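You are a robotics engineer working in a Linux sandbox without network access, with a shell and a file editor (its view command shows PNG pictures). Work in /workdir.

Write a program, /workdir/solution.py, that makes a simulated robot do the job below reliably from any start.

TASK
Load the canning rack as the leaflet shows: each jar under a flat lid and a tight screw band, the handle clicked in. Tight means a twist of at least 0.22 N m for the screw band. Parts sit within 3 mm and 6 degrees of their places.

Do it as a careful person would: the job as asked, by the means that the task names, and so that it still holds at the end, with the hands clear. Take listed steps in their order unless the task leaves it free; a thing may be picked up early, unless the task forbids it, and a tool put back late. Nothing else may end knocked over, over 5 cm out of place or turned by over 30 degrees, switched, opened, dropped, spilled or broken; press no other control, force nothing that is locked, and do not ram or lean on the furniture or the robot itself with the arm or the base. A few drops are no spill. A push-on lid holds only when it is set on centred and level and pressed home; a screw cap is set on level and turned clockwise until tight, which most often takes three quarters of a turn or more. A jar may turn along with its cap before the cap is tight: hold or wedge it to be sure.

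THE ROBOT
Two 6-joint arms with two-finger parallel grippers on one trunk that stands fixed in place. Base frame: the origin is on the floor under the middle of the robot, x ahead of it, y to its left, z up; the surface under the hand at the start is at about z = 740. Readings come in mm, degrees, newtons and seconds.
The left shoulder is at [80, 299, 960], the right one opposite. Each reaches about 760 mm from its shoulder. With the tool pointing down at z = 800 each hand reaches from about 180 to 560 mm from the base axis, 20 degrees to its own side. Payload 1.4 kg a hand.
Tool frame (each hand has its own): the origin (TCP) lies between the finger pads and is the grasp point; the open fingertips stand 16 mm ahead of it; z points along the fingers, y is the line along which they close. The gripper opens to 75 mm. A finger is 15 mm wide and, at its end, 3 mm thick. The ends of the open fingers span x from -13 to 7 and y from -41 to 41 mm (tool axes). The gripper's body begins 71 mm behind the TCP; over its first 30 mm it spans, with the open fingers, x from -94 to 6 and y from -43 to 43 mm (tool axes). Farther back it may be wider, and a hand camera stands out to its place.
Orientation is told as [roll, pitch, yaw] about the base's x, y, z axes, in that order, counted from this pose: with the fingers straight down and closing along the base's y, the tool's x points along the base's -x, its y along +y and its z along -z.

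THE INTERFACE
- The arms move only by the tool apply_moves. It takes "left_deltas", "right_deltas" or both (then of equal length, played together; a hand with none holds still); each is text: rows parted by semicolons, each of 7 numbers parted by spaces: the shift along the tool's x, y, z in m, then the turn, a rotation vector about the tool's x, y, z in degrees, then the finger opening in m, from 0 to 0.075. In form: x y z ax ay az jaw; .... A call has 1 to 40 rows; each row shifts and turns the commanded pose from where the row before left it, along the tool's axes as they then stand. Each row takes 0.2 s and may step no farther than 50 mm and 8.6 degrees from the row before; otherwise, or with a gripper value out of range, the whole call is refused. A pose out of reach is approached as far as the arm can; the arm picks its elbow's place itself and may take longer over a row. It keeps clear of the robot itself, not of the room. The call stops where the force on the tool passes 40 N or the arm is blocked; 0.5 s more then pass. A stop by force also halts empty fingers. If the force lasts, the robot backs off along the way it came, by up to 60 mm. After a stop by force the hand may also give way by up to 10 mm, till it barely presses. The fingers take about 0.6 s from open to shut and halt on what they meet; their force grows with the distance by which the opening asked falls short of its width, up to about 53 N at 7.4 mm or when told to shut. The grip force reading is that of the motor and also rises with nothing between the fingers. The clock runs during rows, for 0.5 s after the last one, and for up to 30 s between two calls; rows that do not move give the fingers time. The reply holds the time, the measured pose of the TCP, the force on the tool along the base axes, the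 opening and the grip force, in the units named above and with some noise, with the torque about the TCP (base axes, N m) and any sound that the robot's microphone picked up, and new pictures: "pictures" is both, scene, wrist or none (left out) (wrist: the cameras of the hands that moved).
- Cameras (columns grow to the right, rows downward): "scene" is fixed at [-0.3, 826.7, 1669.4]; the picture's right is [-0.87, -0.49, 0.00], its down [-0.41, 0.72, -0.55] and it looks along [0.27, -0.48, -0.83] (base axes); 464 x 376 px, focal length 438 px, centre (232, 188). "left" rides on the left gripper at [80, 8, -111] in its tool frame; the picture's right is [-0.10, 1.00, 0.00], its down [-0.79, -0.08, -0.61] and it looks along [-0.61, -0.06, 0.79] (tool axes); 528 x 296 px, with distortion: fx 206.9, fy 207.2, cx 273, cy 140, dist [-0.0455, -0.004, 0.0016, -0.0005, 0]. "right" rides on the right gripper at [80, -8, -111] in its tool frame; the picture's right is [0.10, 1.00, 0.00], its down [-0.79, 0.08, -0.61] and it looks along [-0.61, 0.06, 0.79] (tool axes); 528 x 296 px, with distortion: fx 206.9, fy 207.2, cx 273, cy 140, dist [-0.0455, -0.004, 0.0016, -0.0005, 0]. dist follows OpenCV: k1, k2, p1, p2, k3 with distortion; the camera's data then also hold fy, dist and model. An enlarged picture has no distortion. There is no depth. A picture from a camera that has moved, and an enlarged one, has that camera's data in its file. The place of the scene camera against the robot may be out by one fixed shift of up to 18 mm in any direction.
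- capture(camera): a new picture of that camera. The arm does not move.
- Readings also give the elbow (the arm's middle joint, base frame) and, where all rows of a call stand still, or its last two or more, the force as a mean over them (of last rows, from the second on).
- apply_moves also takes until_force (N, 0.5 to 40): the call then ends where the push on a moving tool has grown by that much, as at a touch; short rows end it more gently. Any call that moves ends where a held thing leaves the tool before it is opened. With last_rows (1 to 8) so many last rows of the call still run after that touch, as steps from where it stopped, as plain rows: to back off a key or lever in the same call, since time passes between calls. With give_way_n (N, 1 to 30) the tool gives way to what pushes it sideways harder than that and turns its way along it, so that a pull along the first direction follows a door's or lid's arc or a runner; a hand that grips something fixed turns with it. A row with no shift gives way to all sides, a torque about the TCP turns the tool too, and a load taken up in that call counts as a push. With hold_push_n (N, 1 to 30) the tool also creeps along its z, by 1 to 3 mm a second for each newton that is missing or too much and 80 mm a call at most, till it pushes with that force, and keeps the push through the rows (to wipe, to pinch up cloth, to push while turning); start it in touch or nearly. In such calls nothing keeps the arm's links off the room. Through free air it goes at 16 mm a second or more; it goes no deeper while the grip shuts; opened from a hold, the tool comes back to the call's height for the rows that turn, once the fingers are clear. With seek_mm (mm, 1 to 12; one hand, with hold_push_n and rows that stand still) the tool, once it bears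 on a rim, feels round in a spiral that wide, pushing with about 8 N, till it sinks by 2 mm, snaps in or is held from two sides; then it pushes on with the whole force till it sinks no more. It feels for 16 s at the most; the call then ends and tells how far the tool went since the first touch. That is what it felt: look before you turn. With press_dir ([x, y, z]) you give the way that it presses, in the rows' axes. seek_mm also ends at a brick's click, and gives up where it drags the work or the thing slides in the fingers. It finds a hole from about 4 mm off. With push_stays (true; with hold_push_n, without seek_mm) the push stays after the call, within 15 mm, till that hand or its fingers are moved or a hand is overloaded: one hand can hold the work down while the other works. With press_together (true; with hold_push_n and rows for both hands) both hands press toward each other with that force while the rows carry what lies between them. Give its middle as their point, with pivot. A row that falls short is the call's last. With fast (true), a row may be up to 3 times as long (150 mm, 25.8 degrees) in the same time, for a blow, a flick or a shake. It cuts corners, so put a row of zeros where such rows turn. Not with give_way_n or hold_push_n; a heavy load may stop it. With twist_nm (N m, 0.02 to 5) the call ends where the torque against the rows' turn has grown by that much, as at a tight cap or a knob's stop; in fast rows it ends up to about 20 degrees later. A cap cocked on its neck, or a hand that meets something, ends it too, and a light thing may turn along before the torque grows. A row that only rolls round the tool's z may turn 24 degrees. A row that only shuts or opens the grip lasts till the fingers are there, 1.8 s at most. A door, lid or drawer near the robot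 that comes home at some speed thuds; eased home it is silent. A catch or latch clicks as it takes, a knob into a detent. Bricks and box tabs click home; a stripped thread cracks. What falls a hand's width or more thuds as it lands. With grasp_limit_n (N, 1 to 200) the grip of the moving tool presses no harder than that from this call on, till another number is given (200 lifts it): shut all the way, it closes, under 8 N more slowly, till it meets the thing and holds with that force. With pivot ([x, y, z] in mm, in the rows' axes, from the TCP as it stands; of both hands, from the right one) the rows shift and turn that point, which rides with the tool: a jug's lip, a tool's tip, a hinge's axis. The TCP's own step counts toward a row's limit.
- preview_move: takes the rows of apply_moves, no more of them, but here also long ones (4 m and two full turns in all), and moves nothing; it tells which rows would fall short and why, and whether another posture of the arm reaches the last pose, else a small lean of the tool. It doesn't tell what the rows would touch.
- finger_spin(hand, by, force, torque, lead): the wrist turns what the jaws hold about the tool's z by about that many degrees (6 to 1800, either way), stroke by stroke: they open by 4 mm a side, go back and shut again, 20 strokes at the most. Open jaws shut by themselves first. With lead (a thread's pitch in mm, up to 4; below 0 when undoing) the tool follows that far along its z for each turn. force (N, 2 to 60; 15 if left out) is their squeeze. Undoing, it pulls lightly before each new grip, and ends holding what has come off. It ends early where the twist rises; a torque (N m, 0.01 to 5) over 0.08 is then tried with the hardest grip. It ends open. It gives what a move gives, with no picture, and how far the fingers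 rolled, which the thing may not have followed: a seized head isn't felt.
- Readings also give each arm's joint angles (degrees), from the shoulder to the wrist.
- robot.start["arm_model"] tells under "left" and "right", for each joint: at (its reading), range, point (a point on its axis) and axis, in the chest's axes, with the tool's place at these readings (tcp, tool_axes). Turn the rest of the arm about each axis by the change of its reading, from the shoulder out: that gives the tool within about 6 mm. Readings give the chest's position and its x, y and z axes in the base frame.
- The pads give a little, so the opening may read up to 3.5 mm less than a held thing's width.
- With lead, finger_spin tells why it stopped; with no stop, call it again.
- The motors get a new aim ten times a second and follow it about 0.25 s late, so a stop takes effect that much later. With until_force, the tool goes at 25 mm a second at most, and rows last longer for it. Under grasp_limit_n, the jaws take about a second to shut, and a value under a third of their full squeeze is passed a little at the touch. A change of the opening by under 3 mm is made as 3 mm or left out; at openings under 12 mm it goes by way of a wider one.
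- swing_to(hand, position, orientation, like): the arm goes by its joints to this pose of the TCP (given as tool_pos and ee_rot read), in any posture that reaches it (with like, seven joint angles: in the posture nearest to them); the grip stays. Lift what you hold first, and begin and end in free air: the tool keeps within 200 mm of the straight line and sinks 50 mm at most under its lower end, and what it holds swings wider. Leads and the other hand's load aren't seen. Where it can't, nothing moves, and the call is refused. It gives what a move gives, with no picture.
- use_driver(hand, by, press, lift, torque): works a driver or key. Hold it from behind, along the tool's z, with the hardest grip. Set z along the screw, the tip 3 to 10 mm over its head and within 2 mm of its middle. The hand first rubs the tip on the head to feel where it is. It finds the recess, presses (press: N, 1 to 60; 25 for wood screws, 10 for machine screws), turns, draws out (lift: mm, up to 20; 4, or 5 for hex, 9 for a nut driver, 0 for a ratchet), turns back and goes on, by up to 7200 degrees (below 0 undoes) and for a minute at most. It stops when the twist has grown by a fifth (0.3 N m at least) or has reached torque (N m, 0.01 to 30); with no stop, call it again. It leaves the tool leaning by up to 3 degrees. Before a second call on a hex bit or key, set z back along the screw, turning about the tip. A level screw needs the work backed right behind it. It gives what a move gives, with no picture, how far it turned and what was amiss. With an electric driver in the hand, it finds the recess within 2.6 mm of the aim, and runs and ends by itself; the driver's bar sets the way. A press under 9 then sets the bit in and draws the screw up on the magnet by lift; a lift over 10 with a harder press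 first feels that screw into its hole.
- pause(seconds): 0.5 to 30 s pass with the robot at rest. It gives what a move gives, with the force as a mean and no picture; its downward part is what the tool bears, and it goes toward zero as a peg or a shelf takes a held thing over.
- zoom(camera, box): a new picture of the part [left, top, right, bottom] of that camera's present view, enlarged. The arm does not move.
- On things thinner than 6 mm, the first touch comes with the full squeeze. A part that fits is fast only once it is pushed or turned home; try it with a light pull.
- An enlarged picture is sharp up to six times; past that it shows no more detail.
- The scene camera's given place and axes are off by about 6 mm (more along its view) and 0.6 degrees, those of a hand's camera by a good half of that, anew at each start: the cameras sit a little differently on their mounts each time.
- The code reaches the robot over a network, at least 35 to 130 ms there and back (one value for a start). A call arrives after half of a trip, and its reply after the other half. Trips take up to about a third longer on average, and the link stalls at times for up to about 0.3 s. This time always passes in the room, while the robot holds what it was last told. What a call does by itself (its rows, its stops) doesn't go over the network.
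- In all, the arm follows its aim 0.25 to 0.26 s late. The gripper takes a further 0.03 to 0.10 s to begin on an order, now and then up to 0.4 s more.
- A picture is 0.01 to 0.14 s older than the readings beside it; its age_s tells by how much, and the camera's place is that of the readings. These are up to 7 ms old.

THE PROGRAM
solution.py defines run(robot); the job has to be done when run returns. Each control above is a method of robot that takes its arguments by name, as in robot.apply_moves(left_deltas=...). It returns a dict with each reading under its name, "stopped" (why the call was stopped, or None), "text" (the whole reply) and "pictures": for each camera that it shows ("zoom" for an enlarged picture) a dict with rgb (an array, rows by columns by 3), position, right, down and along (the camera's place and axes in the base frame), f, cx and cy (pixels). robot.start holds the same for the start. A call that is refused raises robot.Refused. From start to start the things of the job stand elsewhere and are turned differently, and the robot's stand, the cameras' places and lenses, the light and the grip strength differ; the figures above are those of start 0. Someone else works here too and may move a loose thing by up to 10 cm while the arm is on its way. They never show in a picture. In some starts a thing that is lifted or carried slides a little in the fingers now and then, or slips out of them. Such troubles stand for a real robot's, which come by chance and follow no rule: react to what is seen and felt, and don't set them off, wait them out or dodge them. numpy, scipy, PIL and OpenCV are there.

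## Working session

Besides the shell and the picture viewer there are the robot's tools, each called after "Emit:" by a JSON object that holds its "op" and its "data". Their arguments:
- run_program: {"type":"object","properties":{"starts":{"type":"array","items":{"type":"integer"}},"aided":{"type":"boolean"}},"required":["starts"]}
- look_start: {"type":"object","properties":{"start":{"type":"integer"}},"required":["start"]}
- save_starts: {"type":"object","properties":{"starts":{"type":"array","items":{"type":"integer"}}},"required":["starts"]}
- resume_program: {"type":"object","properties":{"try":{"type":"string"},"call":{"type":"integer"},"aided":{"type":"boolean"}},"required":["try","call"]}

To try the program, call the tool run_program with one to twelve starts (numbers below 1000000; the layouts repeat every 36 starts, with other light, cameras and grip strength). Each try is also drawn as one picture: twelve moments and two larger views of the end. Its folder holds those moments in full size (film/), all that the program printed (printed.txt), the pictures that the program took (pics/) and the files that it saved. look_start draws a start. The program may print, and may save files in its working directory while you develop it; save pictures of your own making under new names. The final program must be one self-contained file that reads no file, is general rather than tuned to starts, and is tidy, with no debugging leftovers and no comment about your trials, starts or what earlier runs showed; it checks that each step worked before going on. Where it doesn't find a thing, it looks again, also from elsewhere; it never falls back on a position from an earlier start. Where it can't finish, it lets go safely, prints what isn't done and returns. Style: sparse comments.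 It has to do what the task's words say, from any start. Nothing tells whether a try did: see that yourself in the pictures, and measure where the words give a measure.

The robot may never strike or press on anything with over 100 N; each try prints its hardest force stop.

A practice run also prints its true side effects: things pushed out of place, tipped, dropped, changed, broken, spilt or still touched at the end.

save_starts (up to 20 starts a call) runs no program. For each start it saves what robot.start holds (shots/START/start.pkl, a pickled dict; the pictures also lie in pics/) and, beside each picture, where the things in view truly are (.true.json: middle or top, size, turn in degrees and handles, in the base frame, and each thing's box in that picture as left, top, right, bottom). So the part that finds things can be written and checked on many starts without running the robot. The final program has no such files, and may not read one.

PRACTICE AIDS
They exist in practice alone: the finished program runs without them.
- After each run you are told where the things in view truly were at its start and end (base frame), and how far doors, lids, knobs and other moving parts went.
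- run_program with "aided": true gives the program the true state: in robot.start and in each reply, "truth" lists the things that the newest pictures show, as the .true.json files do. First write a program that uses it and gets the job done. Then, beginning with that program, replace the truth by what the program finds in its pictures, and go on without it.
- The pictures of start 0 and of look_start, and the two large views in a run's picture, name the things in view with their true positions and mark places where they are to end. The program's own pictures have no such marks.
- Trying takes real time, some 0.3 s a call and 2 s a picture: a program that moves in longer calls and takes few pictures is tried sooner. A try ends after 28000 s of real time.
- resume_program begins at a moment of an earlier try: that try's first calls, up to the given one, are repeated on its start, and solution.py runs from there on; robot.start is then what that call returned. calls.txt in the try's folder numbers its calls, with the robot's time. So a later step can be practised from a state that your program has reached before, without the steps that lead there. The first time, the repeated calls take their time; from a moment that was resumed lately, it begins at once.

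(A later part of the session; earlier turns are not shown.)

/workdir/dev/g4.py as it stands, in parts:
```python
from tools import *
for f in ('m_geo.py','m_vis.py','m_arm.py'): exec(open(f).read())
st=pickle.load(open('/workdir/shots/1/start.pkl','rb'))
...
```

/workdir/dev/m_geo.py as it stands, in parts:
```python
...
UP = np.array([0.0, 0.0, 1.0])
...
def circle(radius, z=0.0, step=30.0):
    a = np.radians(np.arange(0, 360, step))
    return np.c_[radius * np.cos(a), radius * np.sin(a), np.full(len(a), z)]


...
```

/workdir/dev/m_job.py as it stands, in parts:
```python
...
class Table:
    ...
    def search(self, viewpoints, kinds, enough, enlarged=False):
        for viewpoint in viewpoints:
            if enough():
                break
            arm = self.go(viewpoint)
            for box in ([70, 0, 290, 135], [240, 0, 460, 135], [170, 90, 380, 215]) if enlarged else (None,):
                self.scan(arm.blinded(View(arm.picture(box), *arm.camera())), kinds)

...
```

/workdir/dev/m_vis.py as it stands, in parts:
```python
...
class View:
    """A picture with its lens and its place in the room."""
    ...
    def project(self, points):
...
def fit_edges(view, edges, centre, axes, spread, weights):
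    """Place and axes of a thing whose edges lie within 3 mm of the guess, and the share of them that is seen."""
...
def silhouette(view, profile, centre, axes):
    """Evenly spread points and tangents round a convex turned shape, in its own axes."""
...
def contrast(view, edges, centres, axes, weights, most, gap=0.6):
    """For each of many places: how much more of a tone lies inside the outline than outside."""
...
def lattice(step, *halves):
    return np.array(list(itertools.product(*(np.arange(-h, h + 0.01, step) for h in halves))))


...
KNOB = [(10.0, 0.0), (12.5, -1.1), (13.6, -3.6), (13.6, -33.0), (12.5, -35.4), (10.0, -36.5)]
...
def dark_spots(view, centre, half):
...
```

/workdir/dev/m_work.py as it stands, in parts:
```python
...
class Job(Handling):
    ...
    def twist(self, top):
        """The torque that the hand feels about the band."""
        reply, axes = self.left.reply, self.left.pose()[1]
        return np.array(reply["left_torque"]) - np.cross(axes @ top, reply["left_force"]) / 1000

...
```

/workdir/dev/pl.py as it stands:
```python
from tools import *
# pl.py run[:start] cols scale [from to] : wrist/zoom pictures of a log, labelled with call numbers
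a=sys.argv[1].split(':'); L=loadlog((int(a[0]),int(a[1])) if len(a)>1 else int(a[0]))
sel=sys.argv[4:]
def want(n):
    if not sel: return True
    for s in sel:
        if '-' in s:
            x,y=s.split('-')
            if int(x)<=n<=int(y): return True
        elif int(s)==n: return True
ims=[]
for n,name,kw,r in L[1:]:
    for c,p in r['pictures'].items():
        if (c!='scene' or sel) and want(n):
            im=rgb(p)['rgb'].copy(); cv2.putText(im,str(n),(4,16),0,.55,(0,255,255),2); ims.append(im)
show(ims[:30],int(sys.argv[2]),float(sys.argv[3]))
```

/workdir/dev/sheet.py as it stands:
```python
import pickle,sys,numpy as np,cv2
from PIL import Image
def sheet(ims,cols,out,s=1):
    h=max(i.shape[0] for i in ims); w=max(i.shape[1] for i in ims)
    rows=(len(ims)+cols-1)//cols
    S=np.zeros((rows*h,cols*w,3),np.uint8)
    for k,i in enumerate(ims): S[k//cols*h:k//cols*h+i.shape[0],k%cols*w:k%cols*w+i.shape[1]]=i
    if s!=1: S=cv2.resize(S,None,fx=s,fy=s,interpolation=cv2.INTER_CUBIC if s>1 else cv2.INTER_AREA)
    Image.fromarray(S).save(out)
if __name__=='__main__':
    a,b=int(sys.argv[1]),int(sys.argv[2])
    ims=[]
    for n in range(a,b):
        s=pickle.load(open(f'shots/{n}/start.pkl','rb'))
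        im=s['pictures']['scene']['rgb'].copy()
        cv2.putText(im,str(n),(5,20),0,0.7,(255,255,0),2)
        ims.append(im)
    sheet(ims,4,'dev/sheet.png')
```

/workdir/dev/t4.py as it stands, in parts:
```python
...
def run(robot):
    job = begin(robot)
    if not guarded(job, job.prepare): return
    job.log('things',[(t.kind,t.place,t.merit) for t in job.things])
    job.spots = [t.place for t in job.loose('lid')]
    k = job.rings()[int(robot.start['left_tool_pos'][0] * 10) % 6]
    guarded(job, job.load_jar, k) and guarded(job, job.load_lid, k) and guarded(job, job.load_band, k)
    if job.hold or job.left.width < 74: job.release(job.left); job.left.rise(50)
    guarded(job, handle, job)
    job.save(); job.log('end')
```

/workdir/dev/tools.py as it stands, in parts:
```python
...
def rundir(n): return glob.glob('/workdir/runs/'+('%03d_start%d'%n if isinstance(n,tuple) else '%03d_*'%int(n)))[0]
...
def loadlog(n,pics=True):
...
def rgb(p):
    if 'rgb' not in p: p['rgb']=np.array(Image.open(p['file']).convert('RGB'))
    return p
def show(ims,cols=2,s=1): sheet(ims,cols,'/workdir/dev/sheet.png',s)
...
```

View /workdir/runs/020_start9/film.png

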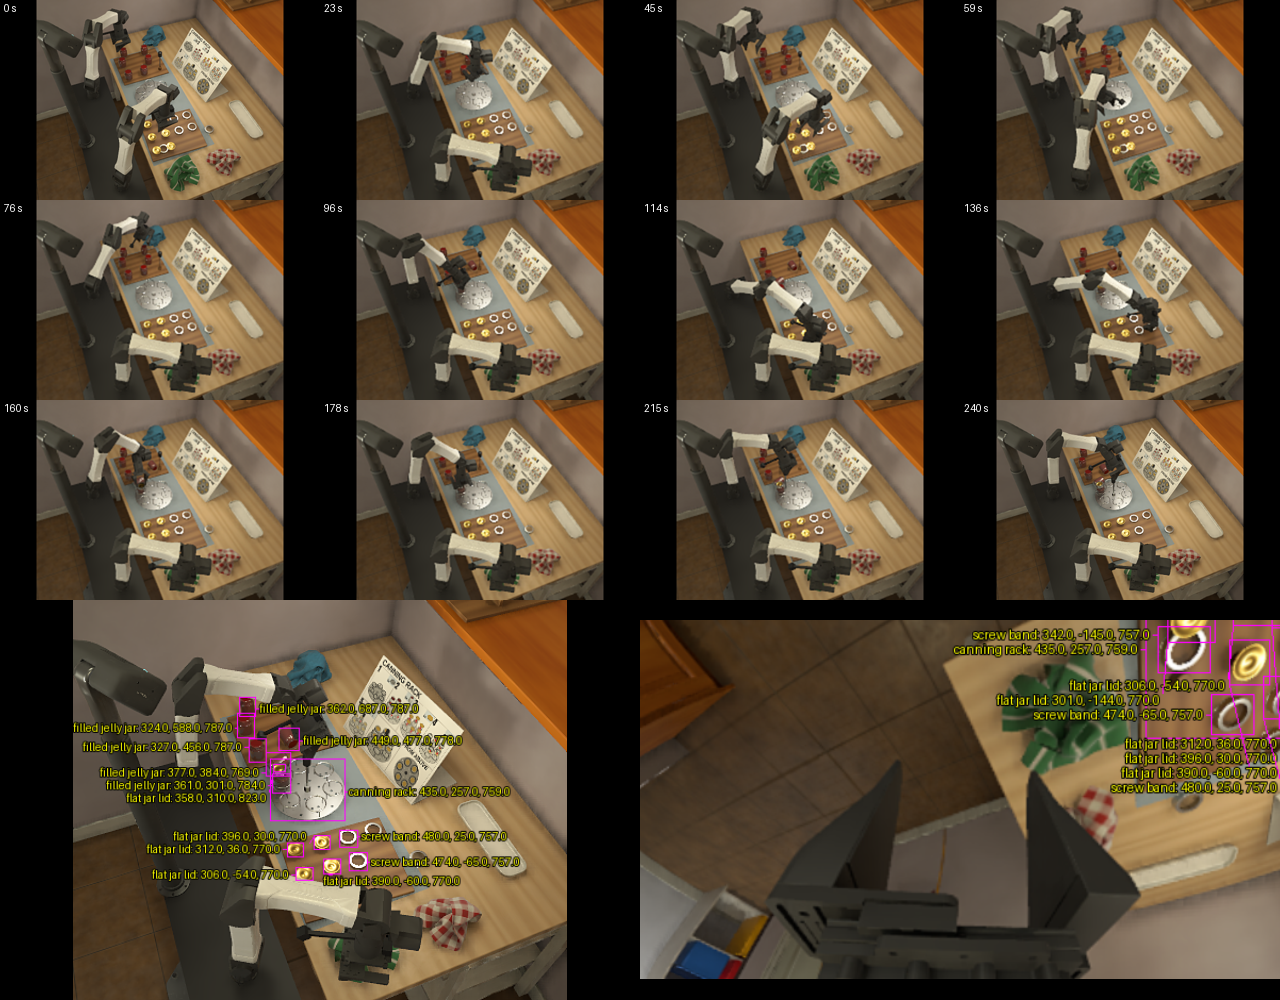

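```bash
cd /workdir; grep -v -E "head pan|stops so far" runs/020_start9/notes.txt | awk '$1>=36 && $1<=67' | cut -c1-700; cd dev; python3 pl.py 20:9 3 0.8 47 49 57 58 59 66 ; python3 - <<'E'
from tools import *
L=loadlog((20,9),False)
for t in L[0][3]['truth']: print(t['name'],t['centre'],t.get('tilt'))
for e in L[54:62]: print(e[0],e[1],e[3].get('left_tool_pos'),e[3].get('left_force'),e[3].get('text','')[-200:].replace('\n','|') if 'heard' in e[3].get('text','') else '')
E
```

```text
38 54s cal right 24 1.23
38 54s travel 1 146.13 19
41 58s cal right 19 1.33
41 58s travel 1 165.57 19
44 64s cal right 18 1.35
44 64s scan ((lid [314.0 -45.0 758.1] 0.76) (lid [305.9 -145.0 769.3] 0.73) (lid [319.0 51.8 752.9] 0.75) (lid [396.0 -60.6 774.8] 0.84) (lid [397.9 -149.4 759.4] 0.68) (lid [401.3 29.4 774.3] 0.83) (band [485.4 -61.3 757.1] 0.84) (band [570.0 -66.7 758.1] 0.65) (band [576.8 27.2 755.2] 0.55) (band [486.6 25.6 756.9] 0.54) (band [349.9 -144.4 758.4] 0.66))
44 64s scan ((lid [314.0 -45.0 758.1] 0.76) (lid [305.9 -145.0 769.3] 0.73) (lid [319.0 51.8 752.9] 0.75) (lid [396.0 -60.6 774.8] 0.84) (lid [397.9 -149.4 759.4] 0.68) (lid [401.3 29.4 774.3] 0.83) (band [349.9 -144.4 758.4] 0.66) (band [481.8 -59.7 758.5] 0.95) (band [488.3 36.4 754.2] 0.88) (band [567.1 -65.4 758.9] 0.76) (band [572.9 27.7 757.8] 0.67) (band [655.7 -116.1 754.4] 0.63))
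44 64s scan ((lid [314.0 -45.0 758.1] 0.76) (lid [305.9 -145.0 769.3] 0.73) (lid [319.0 51.8 752.9] 0.75) (lid [396.0 -60.6 774.8] 0.84) (lid [397.9 -149.4 759.4] 0.68) (lid [401.3 29.4 774.3] 0.83) (band [349.9 -144.4 758.4] 0.66) (band [567.1 -65.4 758.9] 0.76) (band [572.9 27.7 757.8] 0.67) (band [482.5 -63.8 758.9] 0.95) (band [487.9 28.5 758.3] 0.91) (band [654.6 -116.7 754.7] 0.67))
44 64s scan ((lid [314.0 -45.0 758.1] 0.76) (lid [305.9 -145.0 769.3] 0.73) (lid [319.0 51.8 752.9] 0.75) (lid [396.0 -60.6 774.8] 0.84) (lid [397.9 -149.4 759.4] 0.68) (band [349.9 -144.4 758.4] 0.66) (band [567.1 -65.4 758.9] 0.76) (band [572.9 27.7 757.8] 0.67) (band [482.5 -63.8 758.9] 0.95) (band [487.9 28.5 758.3] 0.91) (band [654.6 -116.7 754.7] 0.67) (lid [398.6 30.5 774.7] 0.91))
44 64s things ((jar [327.5 454.9 834.5] 0.73) (jar [451.9 465.5 812.0] 0.84) (jar [517.3 559.0 811.1] 0.87) (handle [574.3 464.7 904.1] 0.99) (jar [367.7 696.0 816.0] 0.84) (jar [532.6 670.8 810.3] 0.73) (jar [335.0 599.1 811.0] 0.84) (lid [314.0 -45.0 758.1] 0.76) (lid [305.9 -145.0 769.3] 0.73) (lid [319.0 51.8 752.9] 0.75) (lid [396.0 -60.6 774.8] 0.84) (lid [397.9 -149.4 759.4] 0.68) (band [349.9 -144.4 758.4] 0.66) (band [567.1 -65.4 758.9] 0.76) (band [572.9 27.7 757.8] 0.67) (band [482.5 -63.8 758.9] 0.95) (band [487.9 28.5 758.3] 0.91) (band [654.6 -116.7 754.7] 0.67) (lid [398.6 30.5 774.7] 0.91))
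44 64s == load_jar 2
44 64s travel 1 166.14 19
45 71s travel 1 26.32 19
47 74s locate jar [516.7 662.5 825.4] 0.92 0.00 True
47 74s travel 1 23.77 19
49 76s locate jar [518.0 664.0 824.9] 0.93 0.00 True
49 76s pick jar [518.0 664.0 824.9] (20.00 38.44 30)
54 83s at [0.56 0.73 -0.37]
55 84s width 54.70
56 86s travel 1 25.04 19
58 90s hold [-11.7 -0.0 -11.3] [-9.6 -0.1 -12.7] 0.68 [0.01 0.57 0.00]
59 90s track 7 [-0.59 0.69 -0.14] 748.00
61 94s over ring [0.6 0.2 8.8]
62 96s in ring [0.7 -0.4 -11.6]
63 98s down [2.5 -0.5 -1.0]
66 101s locate jar [366.7 301.1 819.8] 0.93 0.00 True
66 101s == load_lid 2
66 101s travel 1 21.90 19
canning rack [435.0, 257.0, 759.0] 0
filled jelly jar [362.0, 687.0, 787.0] 0
flat jar lid [312.0, 36.0, 770.0] 0
filled jelly jar [324.0, 588.0, 787.0] 0
flat jar lid [306.0, -54.0, 770.0] 0
filled jelly jar [327.0, 456.0, 787.0] 0
flat jar lid [301.0, -144.0, 770.0] 0
filled jelly jar [514.0, 659.0, 787.0] 0
flat jar lid [396.0, 30.0, 770.0] 0
filled jelly jar [506.0, 549.0, 787.0] 0
flat jar lid [390.0, -60.0, 770.0] 0
filled jelly jar [440.0, 460.0, 787.0] 0
flat jar lid [384.0, -149.0, 770.0] 0
screw band [480.0, 25.0, 757.0] 0
screw band [474.0, -65.0, 757.0] 0
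screw band [342.0, -145.0, 757.0] 0
54 apply_moves [517.5, 652.3, 800.9] [2.5, 1.0, 0.3] 
55 apply_moves [517.2, 652.4, 800.7] [2.5, 2.2, 1.1] 
56 apply_moves [518.7, 654.2, 837.1] [0.5, 0.2, -2.9] 
57 apply_moves [330.3, 300.6, 891.3] [2.6, 0.8, -2.0] 
58 zoom None None 
59 zoom None None 
60 apply_moves [365.8, 300.4, 839.3] [0.0, -0.6, -0.7] 
61 apply_moves [363.9, 301.3, 838.8] [-1.4, -0.2, -1.8] 
```

View /workdir/dev/sheet.png

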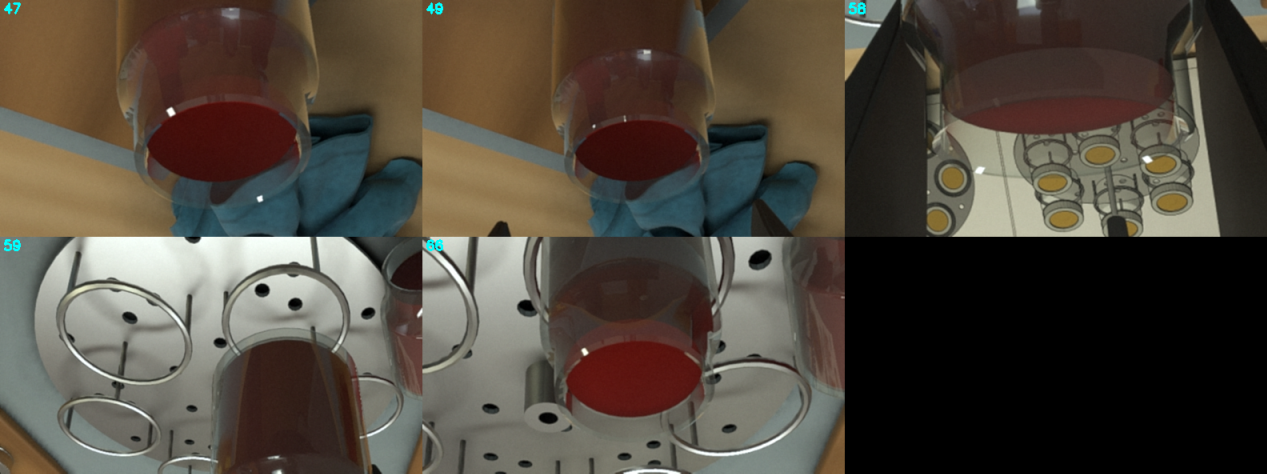

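```bash
cd /workdir; for s in 2 17; do echo "--- $s"; grep -v -E "travel|scan|things|cal |width|head pan|stops so far" runs/020_start$s/notes.txt | sed -n '/== load_band/,$p' | cut -c1-200; done; for s in 13 6; do echo "--- $s"; grep -v -E "travel|scan|things|cal |width|head pan|stops so far" runs/020_start$s/notes.txt | sed -n '/== load_lid/,$p' | grep -E "locate|hold|target|at |stroke|==" | head -24 | cut -c1-200; done
```

```text
--- 2
102 150s == load_band 2
104 153s locate band [616.1 28.7 763.1] 0.98 0.25 True
106 155s locate band [616.9 29.0 764.3] 0.99 0.39 True
106 155s pick band [616.9 29.0 764.3] (24.00 -26.00 34)
111 161s at [0.15 0.05 1.24]
115 169s hold [-1.2 0.0 9.0] [-0.8 -0.1 9.6] 0.99 [-0.10 -0.22 0.00]
115 169s target lid [501.0 289.5 822.0] [1.8 -0.4 -0.4] 1.00 [0.09 0.35 0.00]
119 174s band at [0.6 -1.6 1.4]
124 180s band at [0.00 0.32 1.19]
125 185s stroke 145.00 [1.2 0.5 4.8] [0.16 -0.10 0.08]
127 188s strokes 5 190.00
129 194s locate band [503.1 291.1 830.4] 0.99 0.44 True
129 194s band height 5.14
130 196s regrip [-1.41 -0.61 -1.03]
132 203s stroke 190.00 [-2.3 -0.4 -1.4] [0.10 -0.23 0.08]
136 212s locate band [501.9 291.3 828.1] 0.99 0.46 True
136 212s band height 2.85
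137 213s regrip [-0.17 0.03 -0.93]
139 221s stroke 190.00 [-0.32 -1.43 -0.76] [0.14 -0.22 0.08]
143 230s locate band [502.2 291.3 825.6] 1.00 0.37 True
143 230s band height 0.34
143 230s wedge plan 5 1 80.00
144 233s regrip [0.93 -0.90 1.17]
146 235s before (jar (502 291 784 180 0) band (412 36 757 41 0) rel -139.00 rack (579 256 759 96 0))
149 238s wedge -14.00 12.07 0.10 [-0.10 0.05 0.11] (1.80 -1.10 9.50) (jar (501 286 788 167 14) band (412 36 757 41 0) rel -126.00 rack (579 256 759 96 0))
151 239s wedge -18.00 13.51 0.08 [-0.11 0.07 0.10] (2.80 -0.10 10.30) (jar (501 286 788 163 14) band (412 36 757 41 0) rel -122.00 rack (579 256 759 96 0))
153 240s wedge -22.00 14.16 0.01 [-0.12 0.11 0.04] (2.60 -1.60 9.20) (jar (501 286 789 159 15) band (412 36 757 41 0) rel -118.00 rack (579 256 759 96 0))
155 242s wedge -26.00 15.24 0.09 [-0.13 0.03 0.10] (2.10 -2.90 9.20) (jar (500 286 789 155 17) band (412 36 757 41 0) rel -114.00 rack (579 256 759 96 0))
157 243s wedge -30.00 16.62 0.26 [-0.45 0.24 0.31] (2.70 -1.40 10.30) (jar (499 286 789 154 18) band (412 36 757 41 0) rel -113.00 rack (579 256 759 96 0))
159 244s wedge -34.00 17.80 0.44 [-0.60 0.25 0.48] (2.20 -1.90 10.10) (jar (499 286 789 153 18) band (412 36 757 41 0) rel -112.00 rack (579 256 759 96 0))
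161 246s wedge -38.00 18.33 0.61 [-0.56 0.23 0.63] (2.20 -0.30 10.20) (jar (499 286 789 153 18) band (412 36 757 41 0) rel -112.00 rack (579 256 759 96 0))
165 250s after (jar (502 292 784 134 0) band (412 36 757 41 0) rel -93.00 rack (579 256 759 96 0))
167 252s locate band [501.2 291.4 825.6] 0.89 0.65 True
167 252s tight ([2.0 1.5 0.3] 0.65)
167 252s == handle
169 256s locate handle [605.3 460.7 908.9] 0.58
171 258s locate handle [605.3 461.0 909.5] 0.71
171 258s pick handle [605.3 461.0 909.5] (20.00 16.42 30)
175 263s at [-0.65 -0.49 -0.80]
177 266s tilt 30 [-11.5 0.0 -8.1] [-0.50 0.00 -0.87]
179 269s track 10 [1.9 -0.8 -0.1] 746.77
180 269s socket [-3.7 -3.9 0.0] 0.29
182 271s socket [-4.0 -4.0 0.0] 0.00
182 271s rod [-0.4 -1.9 -0.0] 0.45
189 279s land [0.00 0.00 0.00] [-0.7 -1.2 -2.2] (-0.70 0.60 2.10)
191 280s    wiggle [0.6 -1.1 -2.7] (-2.20 0.80 6.60)
199 290s land [0.00 0.00 0.00] [0.2 0.6 -2.1] (-1.10 0.40 2.80)
201 292s    wiggle [1.3 0.1 -2.7] (-1.60 0.50 5.80)
209 302s land [0.80 0.00 0.00] [1.7 0.0 -4.4] (0.90 0.80 0.60)
210 303s    wiggle [-7.1 0.2 -24.3] (1.10 0.00 2.70)
211 304s push 8 [-3.0 0.7 -24.8] (1.70 0.00 8.80) 0 0.59
212 !! apply_moves None ['heard: snap']
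212 306s push 14 [2.7 -0.7 -27.7] (-0.20 -0.50 15.30) 0 0.99
213 308s push 20 [3.6 -1.5 -30.6] (-1.10 -0.30 22.40) 0 0.29
214 309s push 26 [2.9 -1.9 -36.0] (-0.50 -0.10 28.60) 0 0.19
216 311s EXC the left arm stopped: stopped in row 3 (left hand): the arm was blocked; the commanded pose is now the measured one
216 311s end
--- 17
90 132s == load_band 3
92 136s locate band [607.4 -49.1 753.0] 0.00 0.00 False
96 143s locate band [605.8 -52.1 753.6] 1.00 0.32 True
96 143s pick band [605.8 -52.1 753.6] (36.93 -17.88 44)
103 152s at [-1.03 0.58 -1.37]
107 159s hold [-4.9 -0.0 9.0] [-6.2 -0.1 11.4] 0.79 [0.82 1.25 -0.00]
107 159s target lid [323.3 237.2 822.7] [1.0 2.3 -0.0] 1.00 [-0.33 0.01 0.00]
115 169s band at [0.8 -0.5 3.5]
117 171s stroke 10.00 [0.6 -0.5 7.7] [-0.11 0.09 -0.04]
119 173s strokes 5 190.00
121 176s locate band [325.9 236.1 833.6] 0.96 10.09 True
121 176s band height 7.97
122 177s regrip [0.1 0.7 1.6]
124 185s stroke 190.00 [-3.9 -2.6 1.3] [0.05 0.15 0.06]
128 193s locate band [322.2 233.9 829.5] 0.83 0.40 True
128 193s band height 3.88
131 197s regrip [0.44 0.59 0.48]
133 205s stroke 190.00 [2.1 -0.4 0.2] [-0.06 -0.30 0.04]
137 213s locate band [322.2 233.5 827.7] 0.85 0.13 True
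137 213s band height 2.04
137 213s regrip [-0.76 -0.64 -0.44]
139 220s stroke 190.00 [1.5 0.6 0.4] [-0.03 -0.04 0.10]
143 228s locate band [321.9 233.3 825.3] 0.84 0.05 True
143 228s band height -0.32
143 228s wedge plan 5 1 80.00
144 231s regrip [0.31 0.76 0.26]
146 233s before (jar (322 234 784 -22 0) band (403 99 757 -9 0) rel 13.00 rack (385 292 759 -78 0))
149 236s wedge -14.00 12.50 0.36 [-0.49 -0.03 0.40] (0.70 1.70 9.50) (jar (323 232 788 -30 13) band (403 99 757 -9 0) rel 21.00 rack (385 292 759 -78 0))
151 237s wedge -18.00 13.59 0.43 [-0.62 -0.04 0.47] (1.50 1.30 10.10) (jar (324 231 788 -32 14) band (403 99 757 -9 0) rel 23.00 rack (388 289 759 -80 0))
153 239s wedge -22.00 14.18 0.38 [-0.83 -0.01 0.41] (2.30 3.20 10.40) (jar (325 230 788 -35 14) band (403 99 757 -9 0) rel 26.00 rack (392 284 759 -83 0))
155 240s wedge -26.00 14.63 0.42 [-0.92 0.03 0.45] (1.40 1.70 9.60) (jar (326 229 788 -39 14) band (403 99 757 -9 0) rel 30.00 rack (397 279 759 -87 0))
157 241s wedge -30.00 15.12 0.42 [-0.93 0.07 0.44] (1.70 1.20 10.10) (jar (327 227 789 -42 14) band (403 99 757 -9 0) rel 33.00 rack (400 274 760 -90 0))
159 242s wedge -34.00 15.62 0.46 [-0.99 0.07 0.45] (2.10 1.50 9.80) (jar (328 226 789 -45 15) band (403 99 757 -9 0) rel 36.00 rack (403 270 760 -93 1))
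163 247s after (jar (327 232 784 -65 0) band (403 99 757 -9 0) rel 56.00 rack (405 268 759 -94 0))
165 249s locate band [326.5 231.8 824.7] 0.97 0.37 True
165 249s tight ([4.1 -3.2 -0.9] 0.37)
165 249s == handle
167 252s locate handle [504.9 502.8 904.6] 0.16
171 257s locate handle [519.9 510.6 908.8] 0.50
171 257s pick handle [519.9 510.6 908.8] (10.00 24.64 20)
175 263s at [-0.1 -0.6 -1.5]
177 266s tilt 20 [-7.1 0.0 -11.1] [-0.34 0.00 -0.94]
179 269s track 2 [2.9 4.3 -3.6] 746.89
180 269s socket [-0.9 -2.5 -0.0] 0.14
182 271s socket [3.5 -6.2 0.0] 0.25
182 271s rod [-3.4 -0.2 -0.0] 0.94
191 281s land [0.00 0.00 0.00] [-1.4 0.6 -3.3] (0.00 -0.80 -0.40)
193 283s    wiggle [-16.0 -0.6 -15.2] (0.10 0.00 0.00)
194 284s push 8 [-26.2 -1.7 -25.0] (1.50 0.60 8.60) 0 1.80
195 286s push 14 [-21.0 -2.6 -24.1] (0.10 0.00 19.10) 0 1.03
196 287s push 20 [-20.1 -3.1 -27.2] (-1.10 0.80 22.60) 0 0.50
197 288s push 26 [6.3 -4.2 -30.2] (2.10 1.40 23.10) 0 3.94
198 290s push 31 [61.0 -6.7 -41.7] (6.60 1.70 17.30) 0 7.50
199 291s eased [61.1 -5.4 -42.3]
202 295s locate handle [432.5 272.9 889.4] 0.01
203 295s track 2 [5.6 1.4 -1.2] 746.56
203 295s end
--- 13
65 95s == load_lid 0
67 99s locate lid [350.8 -202.2 771.3] 1.00 2.27 True
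75 109s at [-0.30 1.00 1.26]
79 116s hold [6.1 -0.0 16.1] [1.7 0.0 14.4] 0.90 [0.21 0.48 -0.00]
79 116s target jar [407.4 252.9 817.8] [2.6 -0.2 -2.4] 0.95 [0.00 0.00 0.00]
82 120s lid at 2.39 [2.9 -0.5 5.1]
88 128s lid at 2.39 [-0.12 -1.37 0.22]
91 131s lid at 2.39 [0.53 -0.00 -0.01]
94 134s locate lid [407.4 252.6 822.0] 1.00 0.18 True
94 134s == load_band 0
96 139s locate band [485.5 -199.3 762.1] 1.00 0.23 True
102 146s at [-0.63 -0.05 -1.08]
106 154s hold [-3.9 -0.0 8.2] [-4.9 0.1 8.2] 0.95 [-0.01 0.34 -0.00]
106 154s target lid [407.9 254.0 822.3] [3.1 0.9 -0.3] 0.98 [-0.54 0.11 0.00]
112 162s band at [0.3 -0.7 3.3]
113 166s stroke 145.00 [10.7 -21.5 8.7] [-0.07 0.08 0.13]
115 168s strokes 5 190.00
117 175s locate band [402.8 253.5 819.0] 0.73 7.84 False
122 184s == handle
124 187s locate handle [531.8 419.7 907.5] 0.20
128 192s locate handle [532.0 421.2 907.3] 0.22
132 196s locate handle [531.2 422.9 908.1] 0.32
140 206s locate handle [530.8 420.3 908.1] 0.25
144 211s locate handle [532.2 421.7 907.5] 0.22
--- 6
66 101s == load_lid 4
68 105s locate lid [404.8 -204.7 772.9] 0.94 1.65 True
77 116s at [0.23 0.00 -0.19]
81 122s hold [1.2 -0.0 12.4] [2.2 0.0 10.8] 1.02 [-1.19 0.13 0.01]
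81 122s target jar [466.7 99.2 819.8] [0.90 -0.58 -0.67] 0.86 [0.00 -0.00 0.00]
87 131s lid at 5.42 [0.6 -0.5 2.5]
90 134s locate lid [464.6 98.4 822.1] 0.98 0.15 True
90 134s == load_band 4
92 138s locate band [487.0 -191.9 765.4] 0.58 3.89 True
94 141s locate band [487.1 -201.2 764.7] 1.00 0.36 True
102 151s at [-1.3 1.8 -1.8]
106 159s hold [-4.7 0.0 7.7] [-6.0 -0.0 7.9] 0.97 [-0.32 0.61 -0.00]
106 159s target lid [465.5 98.5 822.2] [-0.35 -1.31 -0.65] 0.99 [-0.23 0.14 0.00]
109 163s band at [-0.3 -1.3 2.9]
117 173s band at [1.1 0.1 3.2]
118 178s stroke 145.00 [1.2 -1.6 7.2] [0.14 0.08 0.08]
120 180s strokes 5 190.00
122 186s locate band [458.7 92.8 828.9] 0.73 30.18 True
125 195s stroke 190.00 [11.0 10.4 2.1] [-0.11 -0.08 0.13]
129 204s locate band [469.9 99.4 812.9] 0.48 14.17 False
134 213s == handle
136 217s locate handle [550.7 398.0 909.6] 0.68
139 222s at [-0.4 0.5 3.0]
176 266s locate handle [478.8 184.4 907.2] 0.72
```

```bash
cd /workdir/dev; cat > kn.py <<'E'
from tools import *
exec(open('m_geo.py').read()); exec(open('m_vis.py').read())
import re
ims=[]
for s in (9,13,17,2,6):
    L=loadlog((20,s)); calls=[(int(l.split()[0]),np.array(re.search(r'\[(.*?)\]',l).group(1).split(),float),l.split()[-1]) for l in open(rundir((20,s))+'/notes.txt') if 'locate handle' in l]
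    for n,c,m in calls[:3]:
        e=L[n]; p=rgb(e[3]['pictures']['zoom']); v=View(p,*e[3]['note']['camera'])
        im=p['rgb'].copy(); ed=silhouette(v,KNOB,c,np.eye(3))
        for u in v.project(c+ed[0]): cv2.circle(im,(int(u[0]),int(u[1])),1,(0,255,0),-1)
        cv2.putText(im,f'{s}:{n} {m}',(4,16),0,.55,(0,255,255),2); ims.append(im)
show(ims,3,0.75)
E
python3 kn.py
```

```text
(no output)
```

View /workdir/dev/sheet.png

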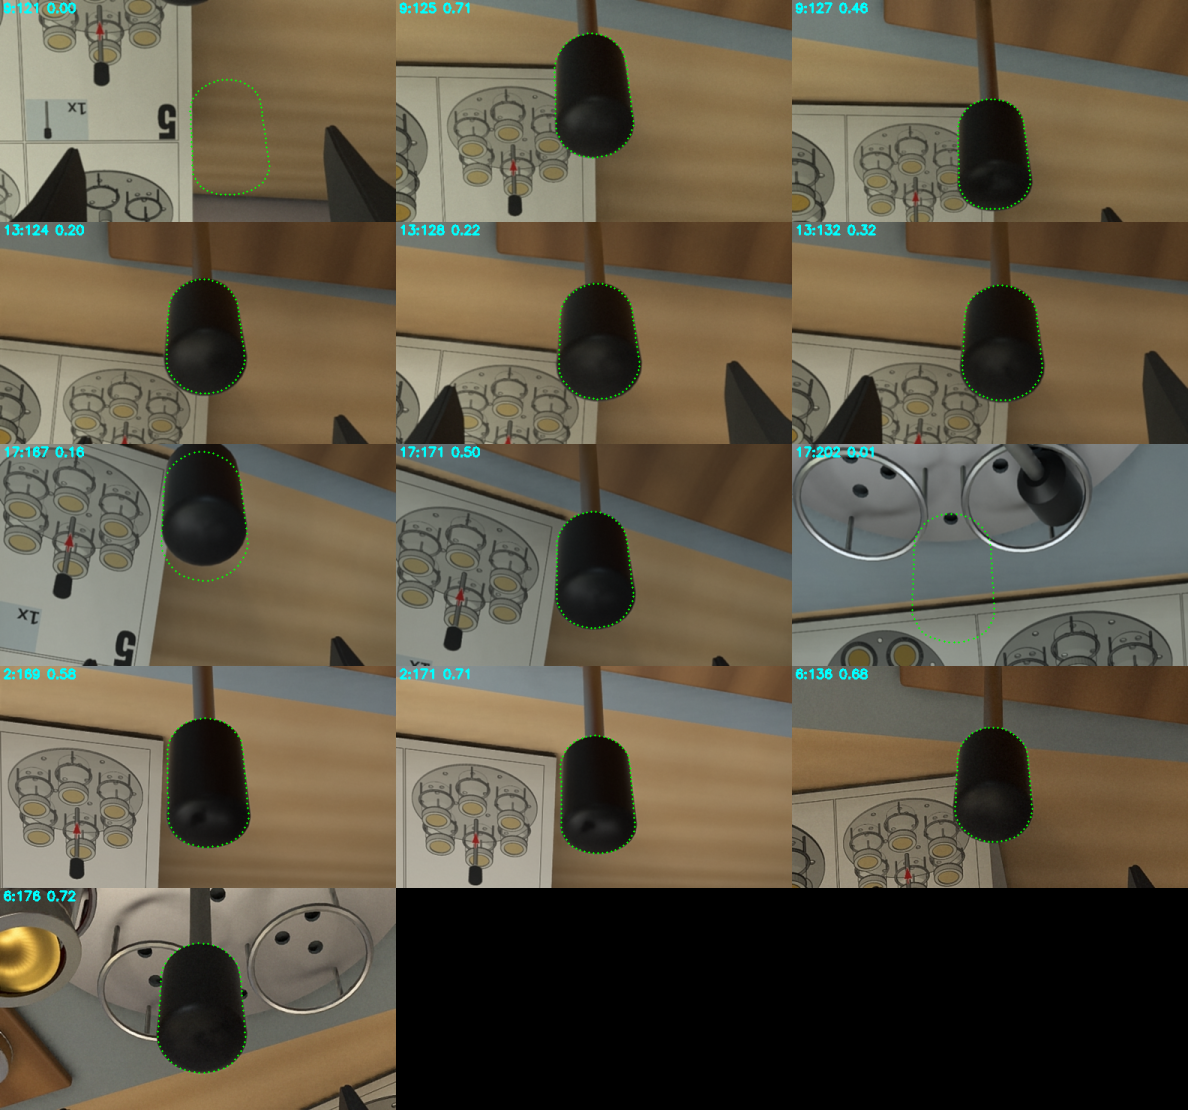

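```bash
cd /workdir/dev; grep -h "width" ../runs/020_start{2,6,9,17}/notes.txt | awk '$NF<35'; grep -l handle ../shots/*/pics/*.true.json | head -1 | xargs python3 -c "
import json,sys
d=json.load(open(sys.argv[1])); d=d if isinstance(d,list) else list(d.values())[0]
print([t for t in d if 'handle' in t['name']])"; cat > kn2.py <<'E'
from tools import *
exec(open('m_geo.py').read()); exec(open('m_vis.py').read())
import re
D=[]
for s in (9,13,17,2,6):
    L=loadlog((20,s)); calls=[(int(l.split()[0]),np.array(re.search(r'\[(.*?)\]',l).group(1).split(),float),l.split()[-1]) for l in open(rundir((20,s))+'/notes.txt') if 'locate handle' in l]
    for n,c,m in calls[:3]:
        if float(m)<0.19: continue
        e=L[n]; p=rgb(e[3]['pictures']['zoom']); D.append((s,n,View(p,*e[3]['note']['camera']),c))
def prof(R,Ln,a):
    t=np.radians([0,30,60,90])
    top=[(R-a+a*np.sin(u),-a+a*np.cos(u)) for u in t]
    return top+[(r,-Ln-z) for r,z in top[::-1]]
for R in (13.0,13.3):
  for Ln in (34,35,36,37):
    for a in (2.5,4,5.5):
        K=prof(R,Ln,a); out=[]
        for s,n,v,c in D:
            c2,_,sh=fit_edges(v,silhouette(v,K,c,np.eye(3)),c,np.eye(3),[20,20,6,.01,.01],(1,.5,.5)); out.append((sh,c2[2]))
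        out=np.array(out); print(R,Ln,a,out[:,0].mean().round(2),out[:,0].min().round(2),out[:,1].round(0))
E
python3 kn2.py
```

```text
176 264s width 26.00
140 223s width 25.90
133 210s width 25.60
176 264s width 25.60
13.0 34 2.5 0.83 0.72 [908. 914. 915. 915. 915. 914. 912. 912. 915. 911.]
13.0 34 4 0.8 0.74 [912. 918. 919. 919. 919. 918. 915. 916. 919. 915.]
13.0 34 5.5 0.64 0.57 [916. 921. 923. 923. 923. 922. 918. 919. 923. 919.]
13.0 35 2.5 0.75 0.69 [906. 913. 913. 913. 914. 913. 911. 911. 913. 909.]
13.0 35 4 0.83 0.79 [910. 916. 917. 917. 918. 917. 914. 914. 918. 914.]
13.0 35 5.5 0.73 0.64 [914. 920. 921. 921. 922. 921. 917. 917. 922. 918.]
13.0 36 2.5 0.68 0.62 [905. 911. 912. 912. 912. 911. 910. 910. 912. 908.]
13.0 36 4 0.81 0.74 [909. 915. 916. 916. 916. 915. 913. 913. 916. 912.]
13.0 36 5.5 0.78 0.71 [913. 918. 920. 920. 920. 919. 916. 916. 920. 916.]
13.0 37 2.5 0.61 0.58 [903. 910. 911. 910. 911. 910. 909. 909. 910. 906.]
13.0 37 4 0.73 0.68 [907. 914. 915. 914. 915. 914. 912. 912. 915. 911.]
13.0 37 5.5 0.8 0.72 [911. 917. 919. 919. 919. 918. 915. 915. 919. 915.]
13.3 34 2.5 0.85 0.81 [906. 913. 913. 913. 913. 912. 911. 911. 913. 909.]
13.3 34 4 0.75 0.64 [910. 916. 917. 917. 917. 916. 914. 914. 917. 913.]
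13.3 34 5.5 0.57 0.5 [914. 920. 921. 921. 921. 920. 918. 919. 921. 917.]
13.3 35 2.5 0.81 0.74 [904. 911. 912. 911. 912. 911. 910. 910. 911. 908.]
13.3 35 4 0.81 0.75 [908. 915. 916. 915. 916. 915. 913. 913. 916. 912.]
13.3 35 5.5 0.67 0.6 [912. 918. 919. 919. 920. 919. 916. 916. 920. 916.]
13.3 36 2.5 0.73 0.69 [903. 910. 910. 910. 910. 910. 909. 909. 910. 906.]
13.3 36 4 0.84 0.79 [907. 914. 914. 914. 914. 914. 912. 912. 914. 910.]
13.3 36 5.5 0.75 0.67 [911. 917. 918. 918. 919. 918. 915. 915. 918. 914.]
13.3 37 2.5 0.66 0.61 [902. 909. 909. 908. 909. 908. 907. 907. 908. 905.]
13.3 37 4 0.79 0.72 [905. 912. 913. 912. 913. 912. 911. 911. 913. 909.]
13.3 37 5.5 0.79 0.75 [910. 916. 917. 917. 917. 916. 913. 914. 917. 913.]Traceback (most recent call last):
  File "<string>", line 3, in <module>
    d=json.load(open(sys.argv[1])); d=d if isinstance(d,list) else list(d.values())[0]
                     ~~~~~~~~^^^
IndexError: list index out of range
```

```bash
cd /workdir/dev; cat > so.py <<'E'
from tools import *
exec(open('m_geo.py').read()); exec(open('m_vis.py').read())
import re
ims=[]
for s in (9,2,6):
    L=loadlog((20,s)); N=open(rundir((20,s))+'/notes.txt').read().splitlines()
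    calls=[int(l.split()[0]) for l in N if ' socket ' in l]
    land=[int(l.split()[0]) for l in N if ' land ' in l][:1]
    for n in calls+[c+1 for c in land]:
        e=L[n]; p=rgb(e[3]['pictures']['zoom']); im=p['rgb'].copy()
        cv2.putText(im,f'{s}:{n}',(4,16),0,.55,(0,255,255),2); ims.append(im)
show(ims,3,0.75)
E
python3 so.py
```

```text
(no output)
```

View /workdir/dev/sheet.png

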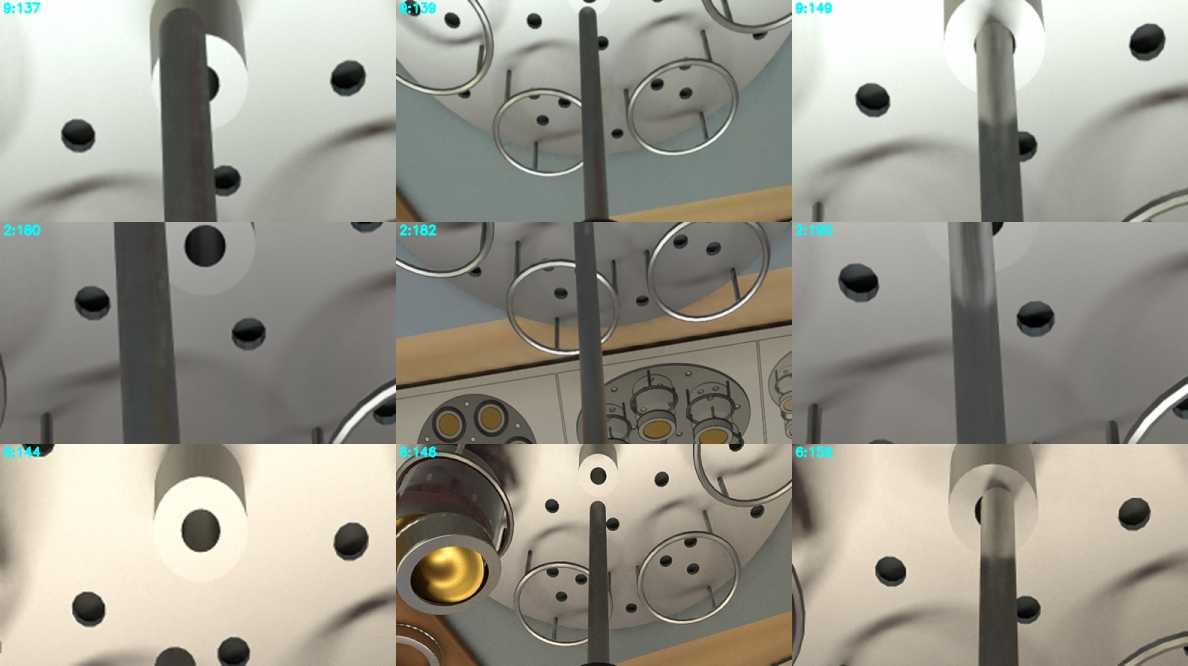

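```bash
cd /workdir/dev; grep -E " socket | rod | land |wiggle|push|track" ../runs/020_start6/notes.txt | tail -18; cat > so2.py <<'E'
from tools import *
exec(open('m_geo.py').read()); exec(open('m_vis.py').read())
for s,n,rack in ((6,144,(478,184)),(6,146,(478,184)),(2,180,(581,255)),(9,137,(437,257))):
    L=loadlog((20,s)); e=L[n]; v=View(rgb(e[3]['pictures']['zoom']),*e[3]['note']['camera'])
    g=np.array([*rack,772.]); sp=dark_spots(v,g,40); print(s,n,sp)
    around=circle(1.,0,10)
    for r in (4.0,4.3,4.6,5.0):
        ed=r*around,np.cross(UP,around); cs=g+lattice(.5,10,10,0); m=contrast(v,ed,cs,np.eye(3),[-1,0,0],.6); c=cs[m.argmax()]
        print('  ',r,c,m.max().round(2),fit_edges(v,ed,c,np.eye(3),[1,1,.01,.01,.01],(1,0,0))[::2])
E
python3 so2.py
```

```text
57 88s track 13 [0.53 -0.97 0.02] 746.47
132 210s track 20 [-0.68 0.86 -0.02] 747.06
143 228s track 12 [1.45 -0.10 -0.17] 748.02
144 228s socket [4.3 -4.6 0.0] 0.03
146 230s socket [4.8 -4.4 0.0] 0.14
146 230s rod [-0.20 0.83 0.00] 0.73
155 240s land [0.00 0.00 0.00] [-2.5 1.6 -2.2] (-0.30 -0.30 -0.10)
157 242s    wiggle [-3.2 2.1 -4.0] (0.00 0.40 6.00)
165 252s land [0.00 0.00 0.00] [-0.2 -1.2 -3.0] (0.30 -0.40 0.60)
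167 254s    wiggle [0.4 -0.2 -16.6] (1.50 -0.30 -0.40)
168 255s push 8 [-1.8 1.4 -27.1] (3.40 -1.20 7.30) 0 1.38
169 256s push 14 [3.0 0.5 -27.0] (3.00 -0.90 15.70) 0 0.35
170 258s push 20 [0.1 1.1 -28.5] (-1.30 0.20 24.50) 0 0.68
171 259s push 26 [-1.5 1.5 -32.4] (0.30 -1.00 28.30) 0 1.03
172 261s push 31 [1.9 0.3 -32.2] (1.50 -1.70 31.50) 0 0.21
177 266s track 14 [-0.34 0.33 0.15] 746.61
6 144 [[504.38 215.7  747.  ]
 [487.72 181.49 747.  ]]
   4.0 [471.  187.5 772. ] 0.44 (array([471.28, 187.39, 772.  ]), np.float64(0.1388888888888889))
   4.3 [471.5 187.5 772. ] 0.35 (array([471.9 , 187.46, 772.  ]), np.float64(0.2222222222222222))
   4.6 [471.5 186.5 772. ] 0.32 (array([471.82, 186.4 , 772.  ]), np.float64(0.1388888888888889))
   5.0 [472. 187. 772.] 0.29 (array([472.36, 186.74, 772.  ]), np.float64(0.1388888888888889))
6 146 [[503.72 216.4  747.  ]
 [487.45 181.91 747.  ]
 [493.46 148.78 747.  ]
 [504.07 174.49 747.  ]]
   4.0 [470.5 188.  772. ] 0.52 (array([470.69, 188.09, 772.  ]), np.float64(0.2222222222222222))
   4.3 [471.5 189.5 772. ] 0.5 (array([471.14, 189.6 , 772.  ]), np.float64(0.16666666666666666))
   4.6 [471.5 189.  772. ] 0.42 (array([471.84, 188.62, 772.  ]), np.float64(0.19444444444444445))
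   5.0 [471.5 188.5 772. ] 0.34 (array([472.18, 188.14, 772.  ]), np.float64(0.2222222222222222))
2 180 [[602.02 221.81 747.  ]
 [594.29 251.29 747.  ]]
   4.0 [582.5 248.5 772. ] 0.44 (array([583.23, 248.76, 772.  ]), np.float64(0.16666666666666666))
   4.3 [583.5 249.  772. ] 0.38 (array([584.1 , 248.99, 772.  ]), np.float64(0.19444444444444445))
   4.6 [584. 249. 772.] 0.37 (array([584.53, 249.17, 772.  ]), np.float64(0.16666666666666666))
   5.0 [584.5 249.5 772. ] 0.35 (array([585.02, 249.54, 772.  ]), np.float64(0.19444444444444445))
9 137 [[450.38 290.29 747.  ]
 [448.41 222.66 747.  ]
 [469.01 256.39 747.  ]
 [443.48 257.13 747.  ]]
   4.0 [445.5 260.  772. ] 0.42 (array([445.28, 260.42, 772.  ]), np.float64(0.2777777777777778))
   4.3 [446.5 260.  772. ] 0.43 (array([445.87, 260.68, 772.  ]), np.float64(0.2222222222222222))
   4.6 [445.5 260.5 772. ] 0.42 (array([445.07, 261.04, 772.  ]), np.float64(0.19444444444444445))
   5.0 [446. 261. 772.] 0.38 (array([445.35, 261.5 , 772.  ]), np.float64(0.16666666666666666))
```

```bash
cd /workdir/dev; sed -i 's/np.cross(UP,around)/np.cross(around,UP)/' so2.py; python3 so2.py | grep -v '^ \['; grep -E "!!|EXC|track|width|at " ../runs/020_start12/notes.txt | grep -v -E "head pan" | head; python3 - <<'E'
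from tools import *
L=loadlog((20,12),False)
for e in L[44:60]:
    r=e[3]; print(e[0],e[1],r.get('left_tool_pos'),r.get('left_grip_width'),r.get('stopped'), [l for l in r.get('text','').splitlines() if 'heard' in l])
print([l for l in L[50][3]['text'].splitlines() if not l.startswith(('left_','right_'))])
E
```

```text
6 144 [[504.38 215.7  747.  ]
   4.0 [478.  184.5 772. ] 0.99 (array([477.7 , 184.59, 772.  ]), np.float64(0.3888888888888889))
   4.3 [478.  184.5 772. ] 1.0 (array([478.01, 184.66, 772.  ]), np.float64(0.5833333333333334))
   4.6 [478.  184.5 772. ] 1.0 (array([478.21, 184.62, 772.  ]), np.float64(0.9722222222222222))
   5.0 [478.  184.5 772. ] 0.84 (array([478.61, 184.25, 772.  ]), np.float64(0.3333333333333333))
6 146 [[503.72 216.4  747.  ]
   4.0 [477.5 185.  772. ] 1.0 (array([477.3, 185.2, 772. ]), np.float64(0.4722222222222222))
   4.3 [477. 185. 772.] 1.0 (array([477.69, 185.35, 772.  ]), np.float64(1.0))
   4.6 [477.5 185.  772. ] 1.0 (array([477.74, 185.3 , 772.  ]), np.float64(1.0))
   5.0 [478.  185.5 772. ] 0.98 (array([478.39, 185.32, 772.  ]), np.float64(0.3611111111111111))
2 180 [[602.02 221.81 747.  ]
   4.0 [577.5 254.5 772. ] 1.0 (array([577.05, 254.63, 772.  ]), np.float64(0.4722222222222222))
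   4.3 [577.  254.5 772. ] 1.0 (array([577.33, 254.53, 772.  ]), np.float64(0.6388888888888888))
   4.6 [577.5 254.  772. ] 1.0 (array([577.52, 254.28, 772.  ]), np.float64(0.6388888888888888))
   5.0 [577.5 254.5 772. ] 1.0 (array([578.1 , 254.51, 772.  ]), np.float64(0.2777777777777778))
9 137 [[450.38 290.29 747.  ]
   4.0 [429.5 258.  772. ] 0.47 (array([429.05, 257.46, 772.  ]), np.float64(0.3888888888888889))
   4.3 [429.5 257.5 772. ] 0.44 (array([428.97, 257.12, 772.  ]), np.float64(0.3888888888888889))
   4.6 [429.  257.5 772. ] 0.43 (array([428.91, 256.77, 772.  ]), np.float64(0.3611111111111111))
   5.0 [429. 257. 772.] 0.42 (array([428.85, 256.33, 772.  ]), np.float64(0.3611111111111111))
49 79s at [1.11 -0.71 -0.09]
50 80s width 54.80
53 86s EXC the left arm stopped: stopped in row 8 (left hand): the held thing left the tool; the commanded pose is now the measured one
59 94s at [-0.84 -0.59 -0.48]
60 95s width 26.00
63 100s track 9 [-0.05 0.19 -0.18] 747.18
91 133s EXC the left arm stopped: stopped in row 4 (left hand): the arm was blocked; the commanded pose is now the measured one
44 zoom None None None []
45 apply_moves [253.5, 486.7, 1016.0] 75.0 None []
46 apply_moves [495.2, 603.6, 863.8] 75.0 None []
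47 zoom None None None []
48 apply_moves [486.3, 602.0, 854.5] 75.0 None []
49 apply_moves [484.9, 602.1, 812.1] 75.0 None []
50 apply_moves [484.9, 602.7, 812.1] 54.8 None []
51 apply_moves [489.0, 604.0, 845.5] 54.8 None []
52 apply_moves [513.0, 459.8, 942.6] 0.0 stopped in row 8 (left hand): the held thing left the tool; the commanded pose is now the measured one ['heard: thud']
53 swing_to [513.2, 459.5, 942.9] 0.0 None []
54 apply_moves [513.3, 459.6, 943.1] 74.8 None []
55 apply_moves [517.6, 460.7, 995.9] 74.8 None []
56 apply_moves [609.9, 419.5, 949.3] 74.8 None []
57 zoom None None None []
58 apply_moves [614.9, 427.3, 932.7] 74.8 None []
59 apply_moves [615.2, 428.0, 900.6] 74.8 None []
['clock: 80.5', "left joints allow a turn about the tool's z of: [120.0, -120.0]", 'chest position: [0.2, -0.0, 960.2]', 'chest axes: [[1.0, 0.0, 0.0], [0.0, 1.0, 0.0], [0.0, 0.0, 1.0]]', 'head pan, tilt: [13.4, 58.6]']
```

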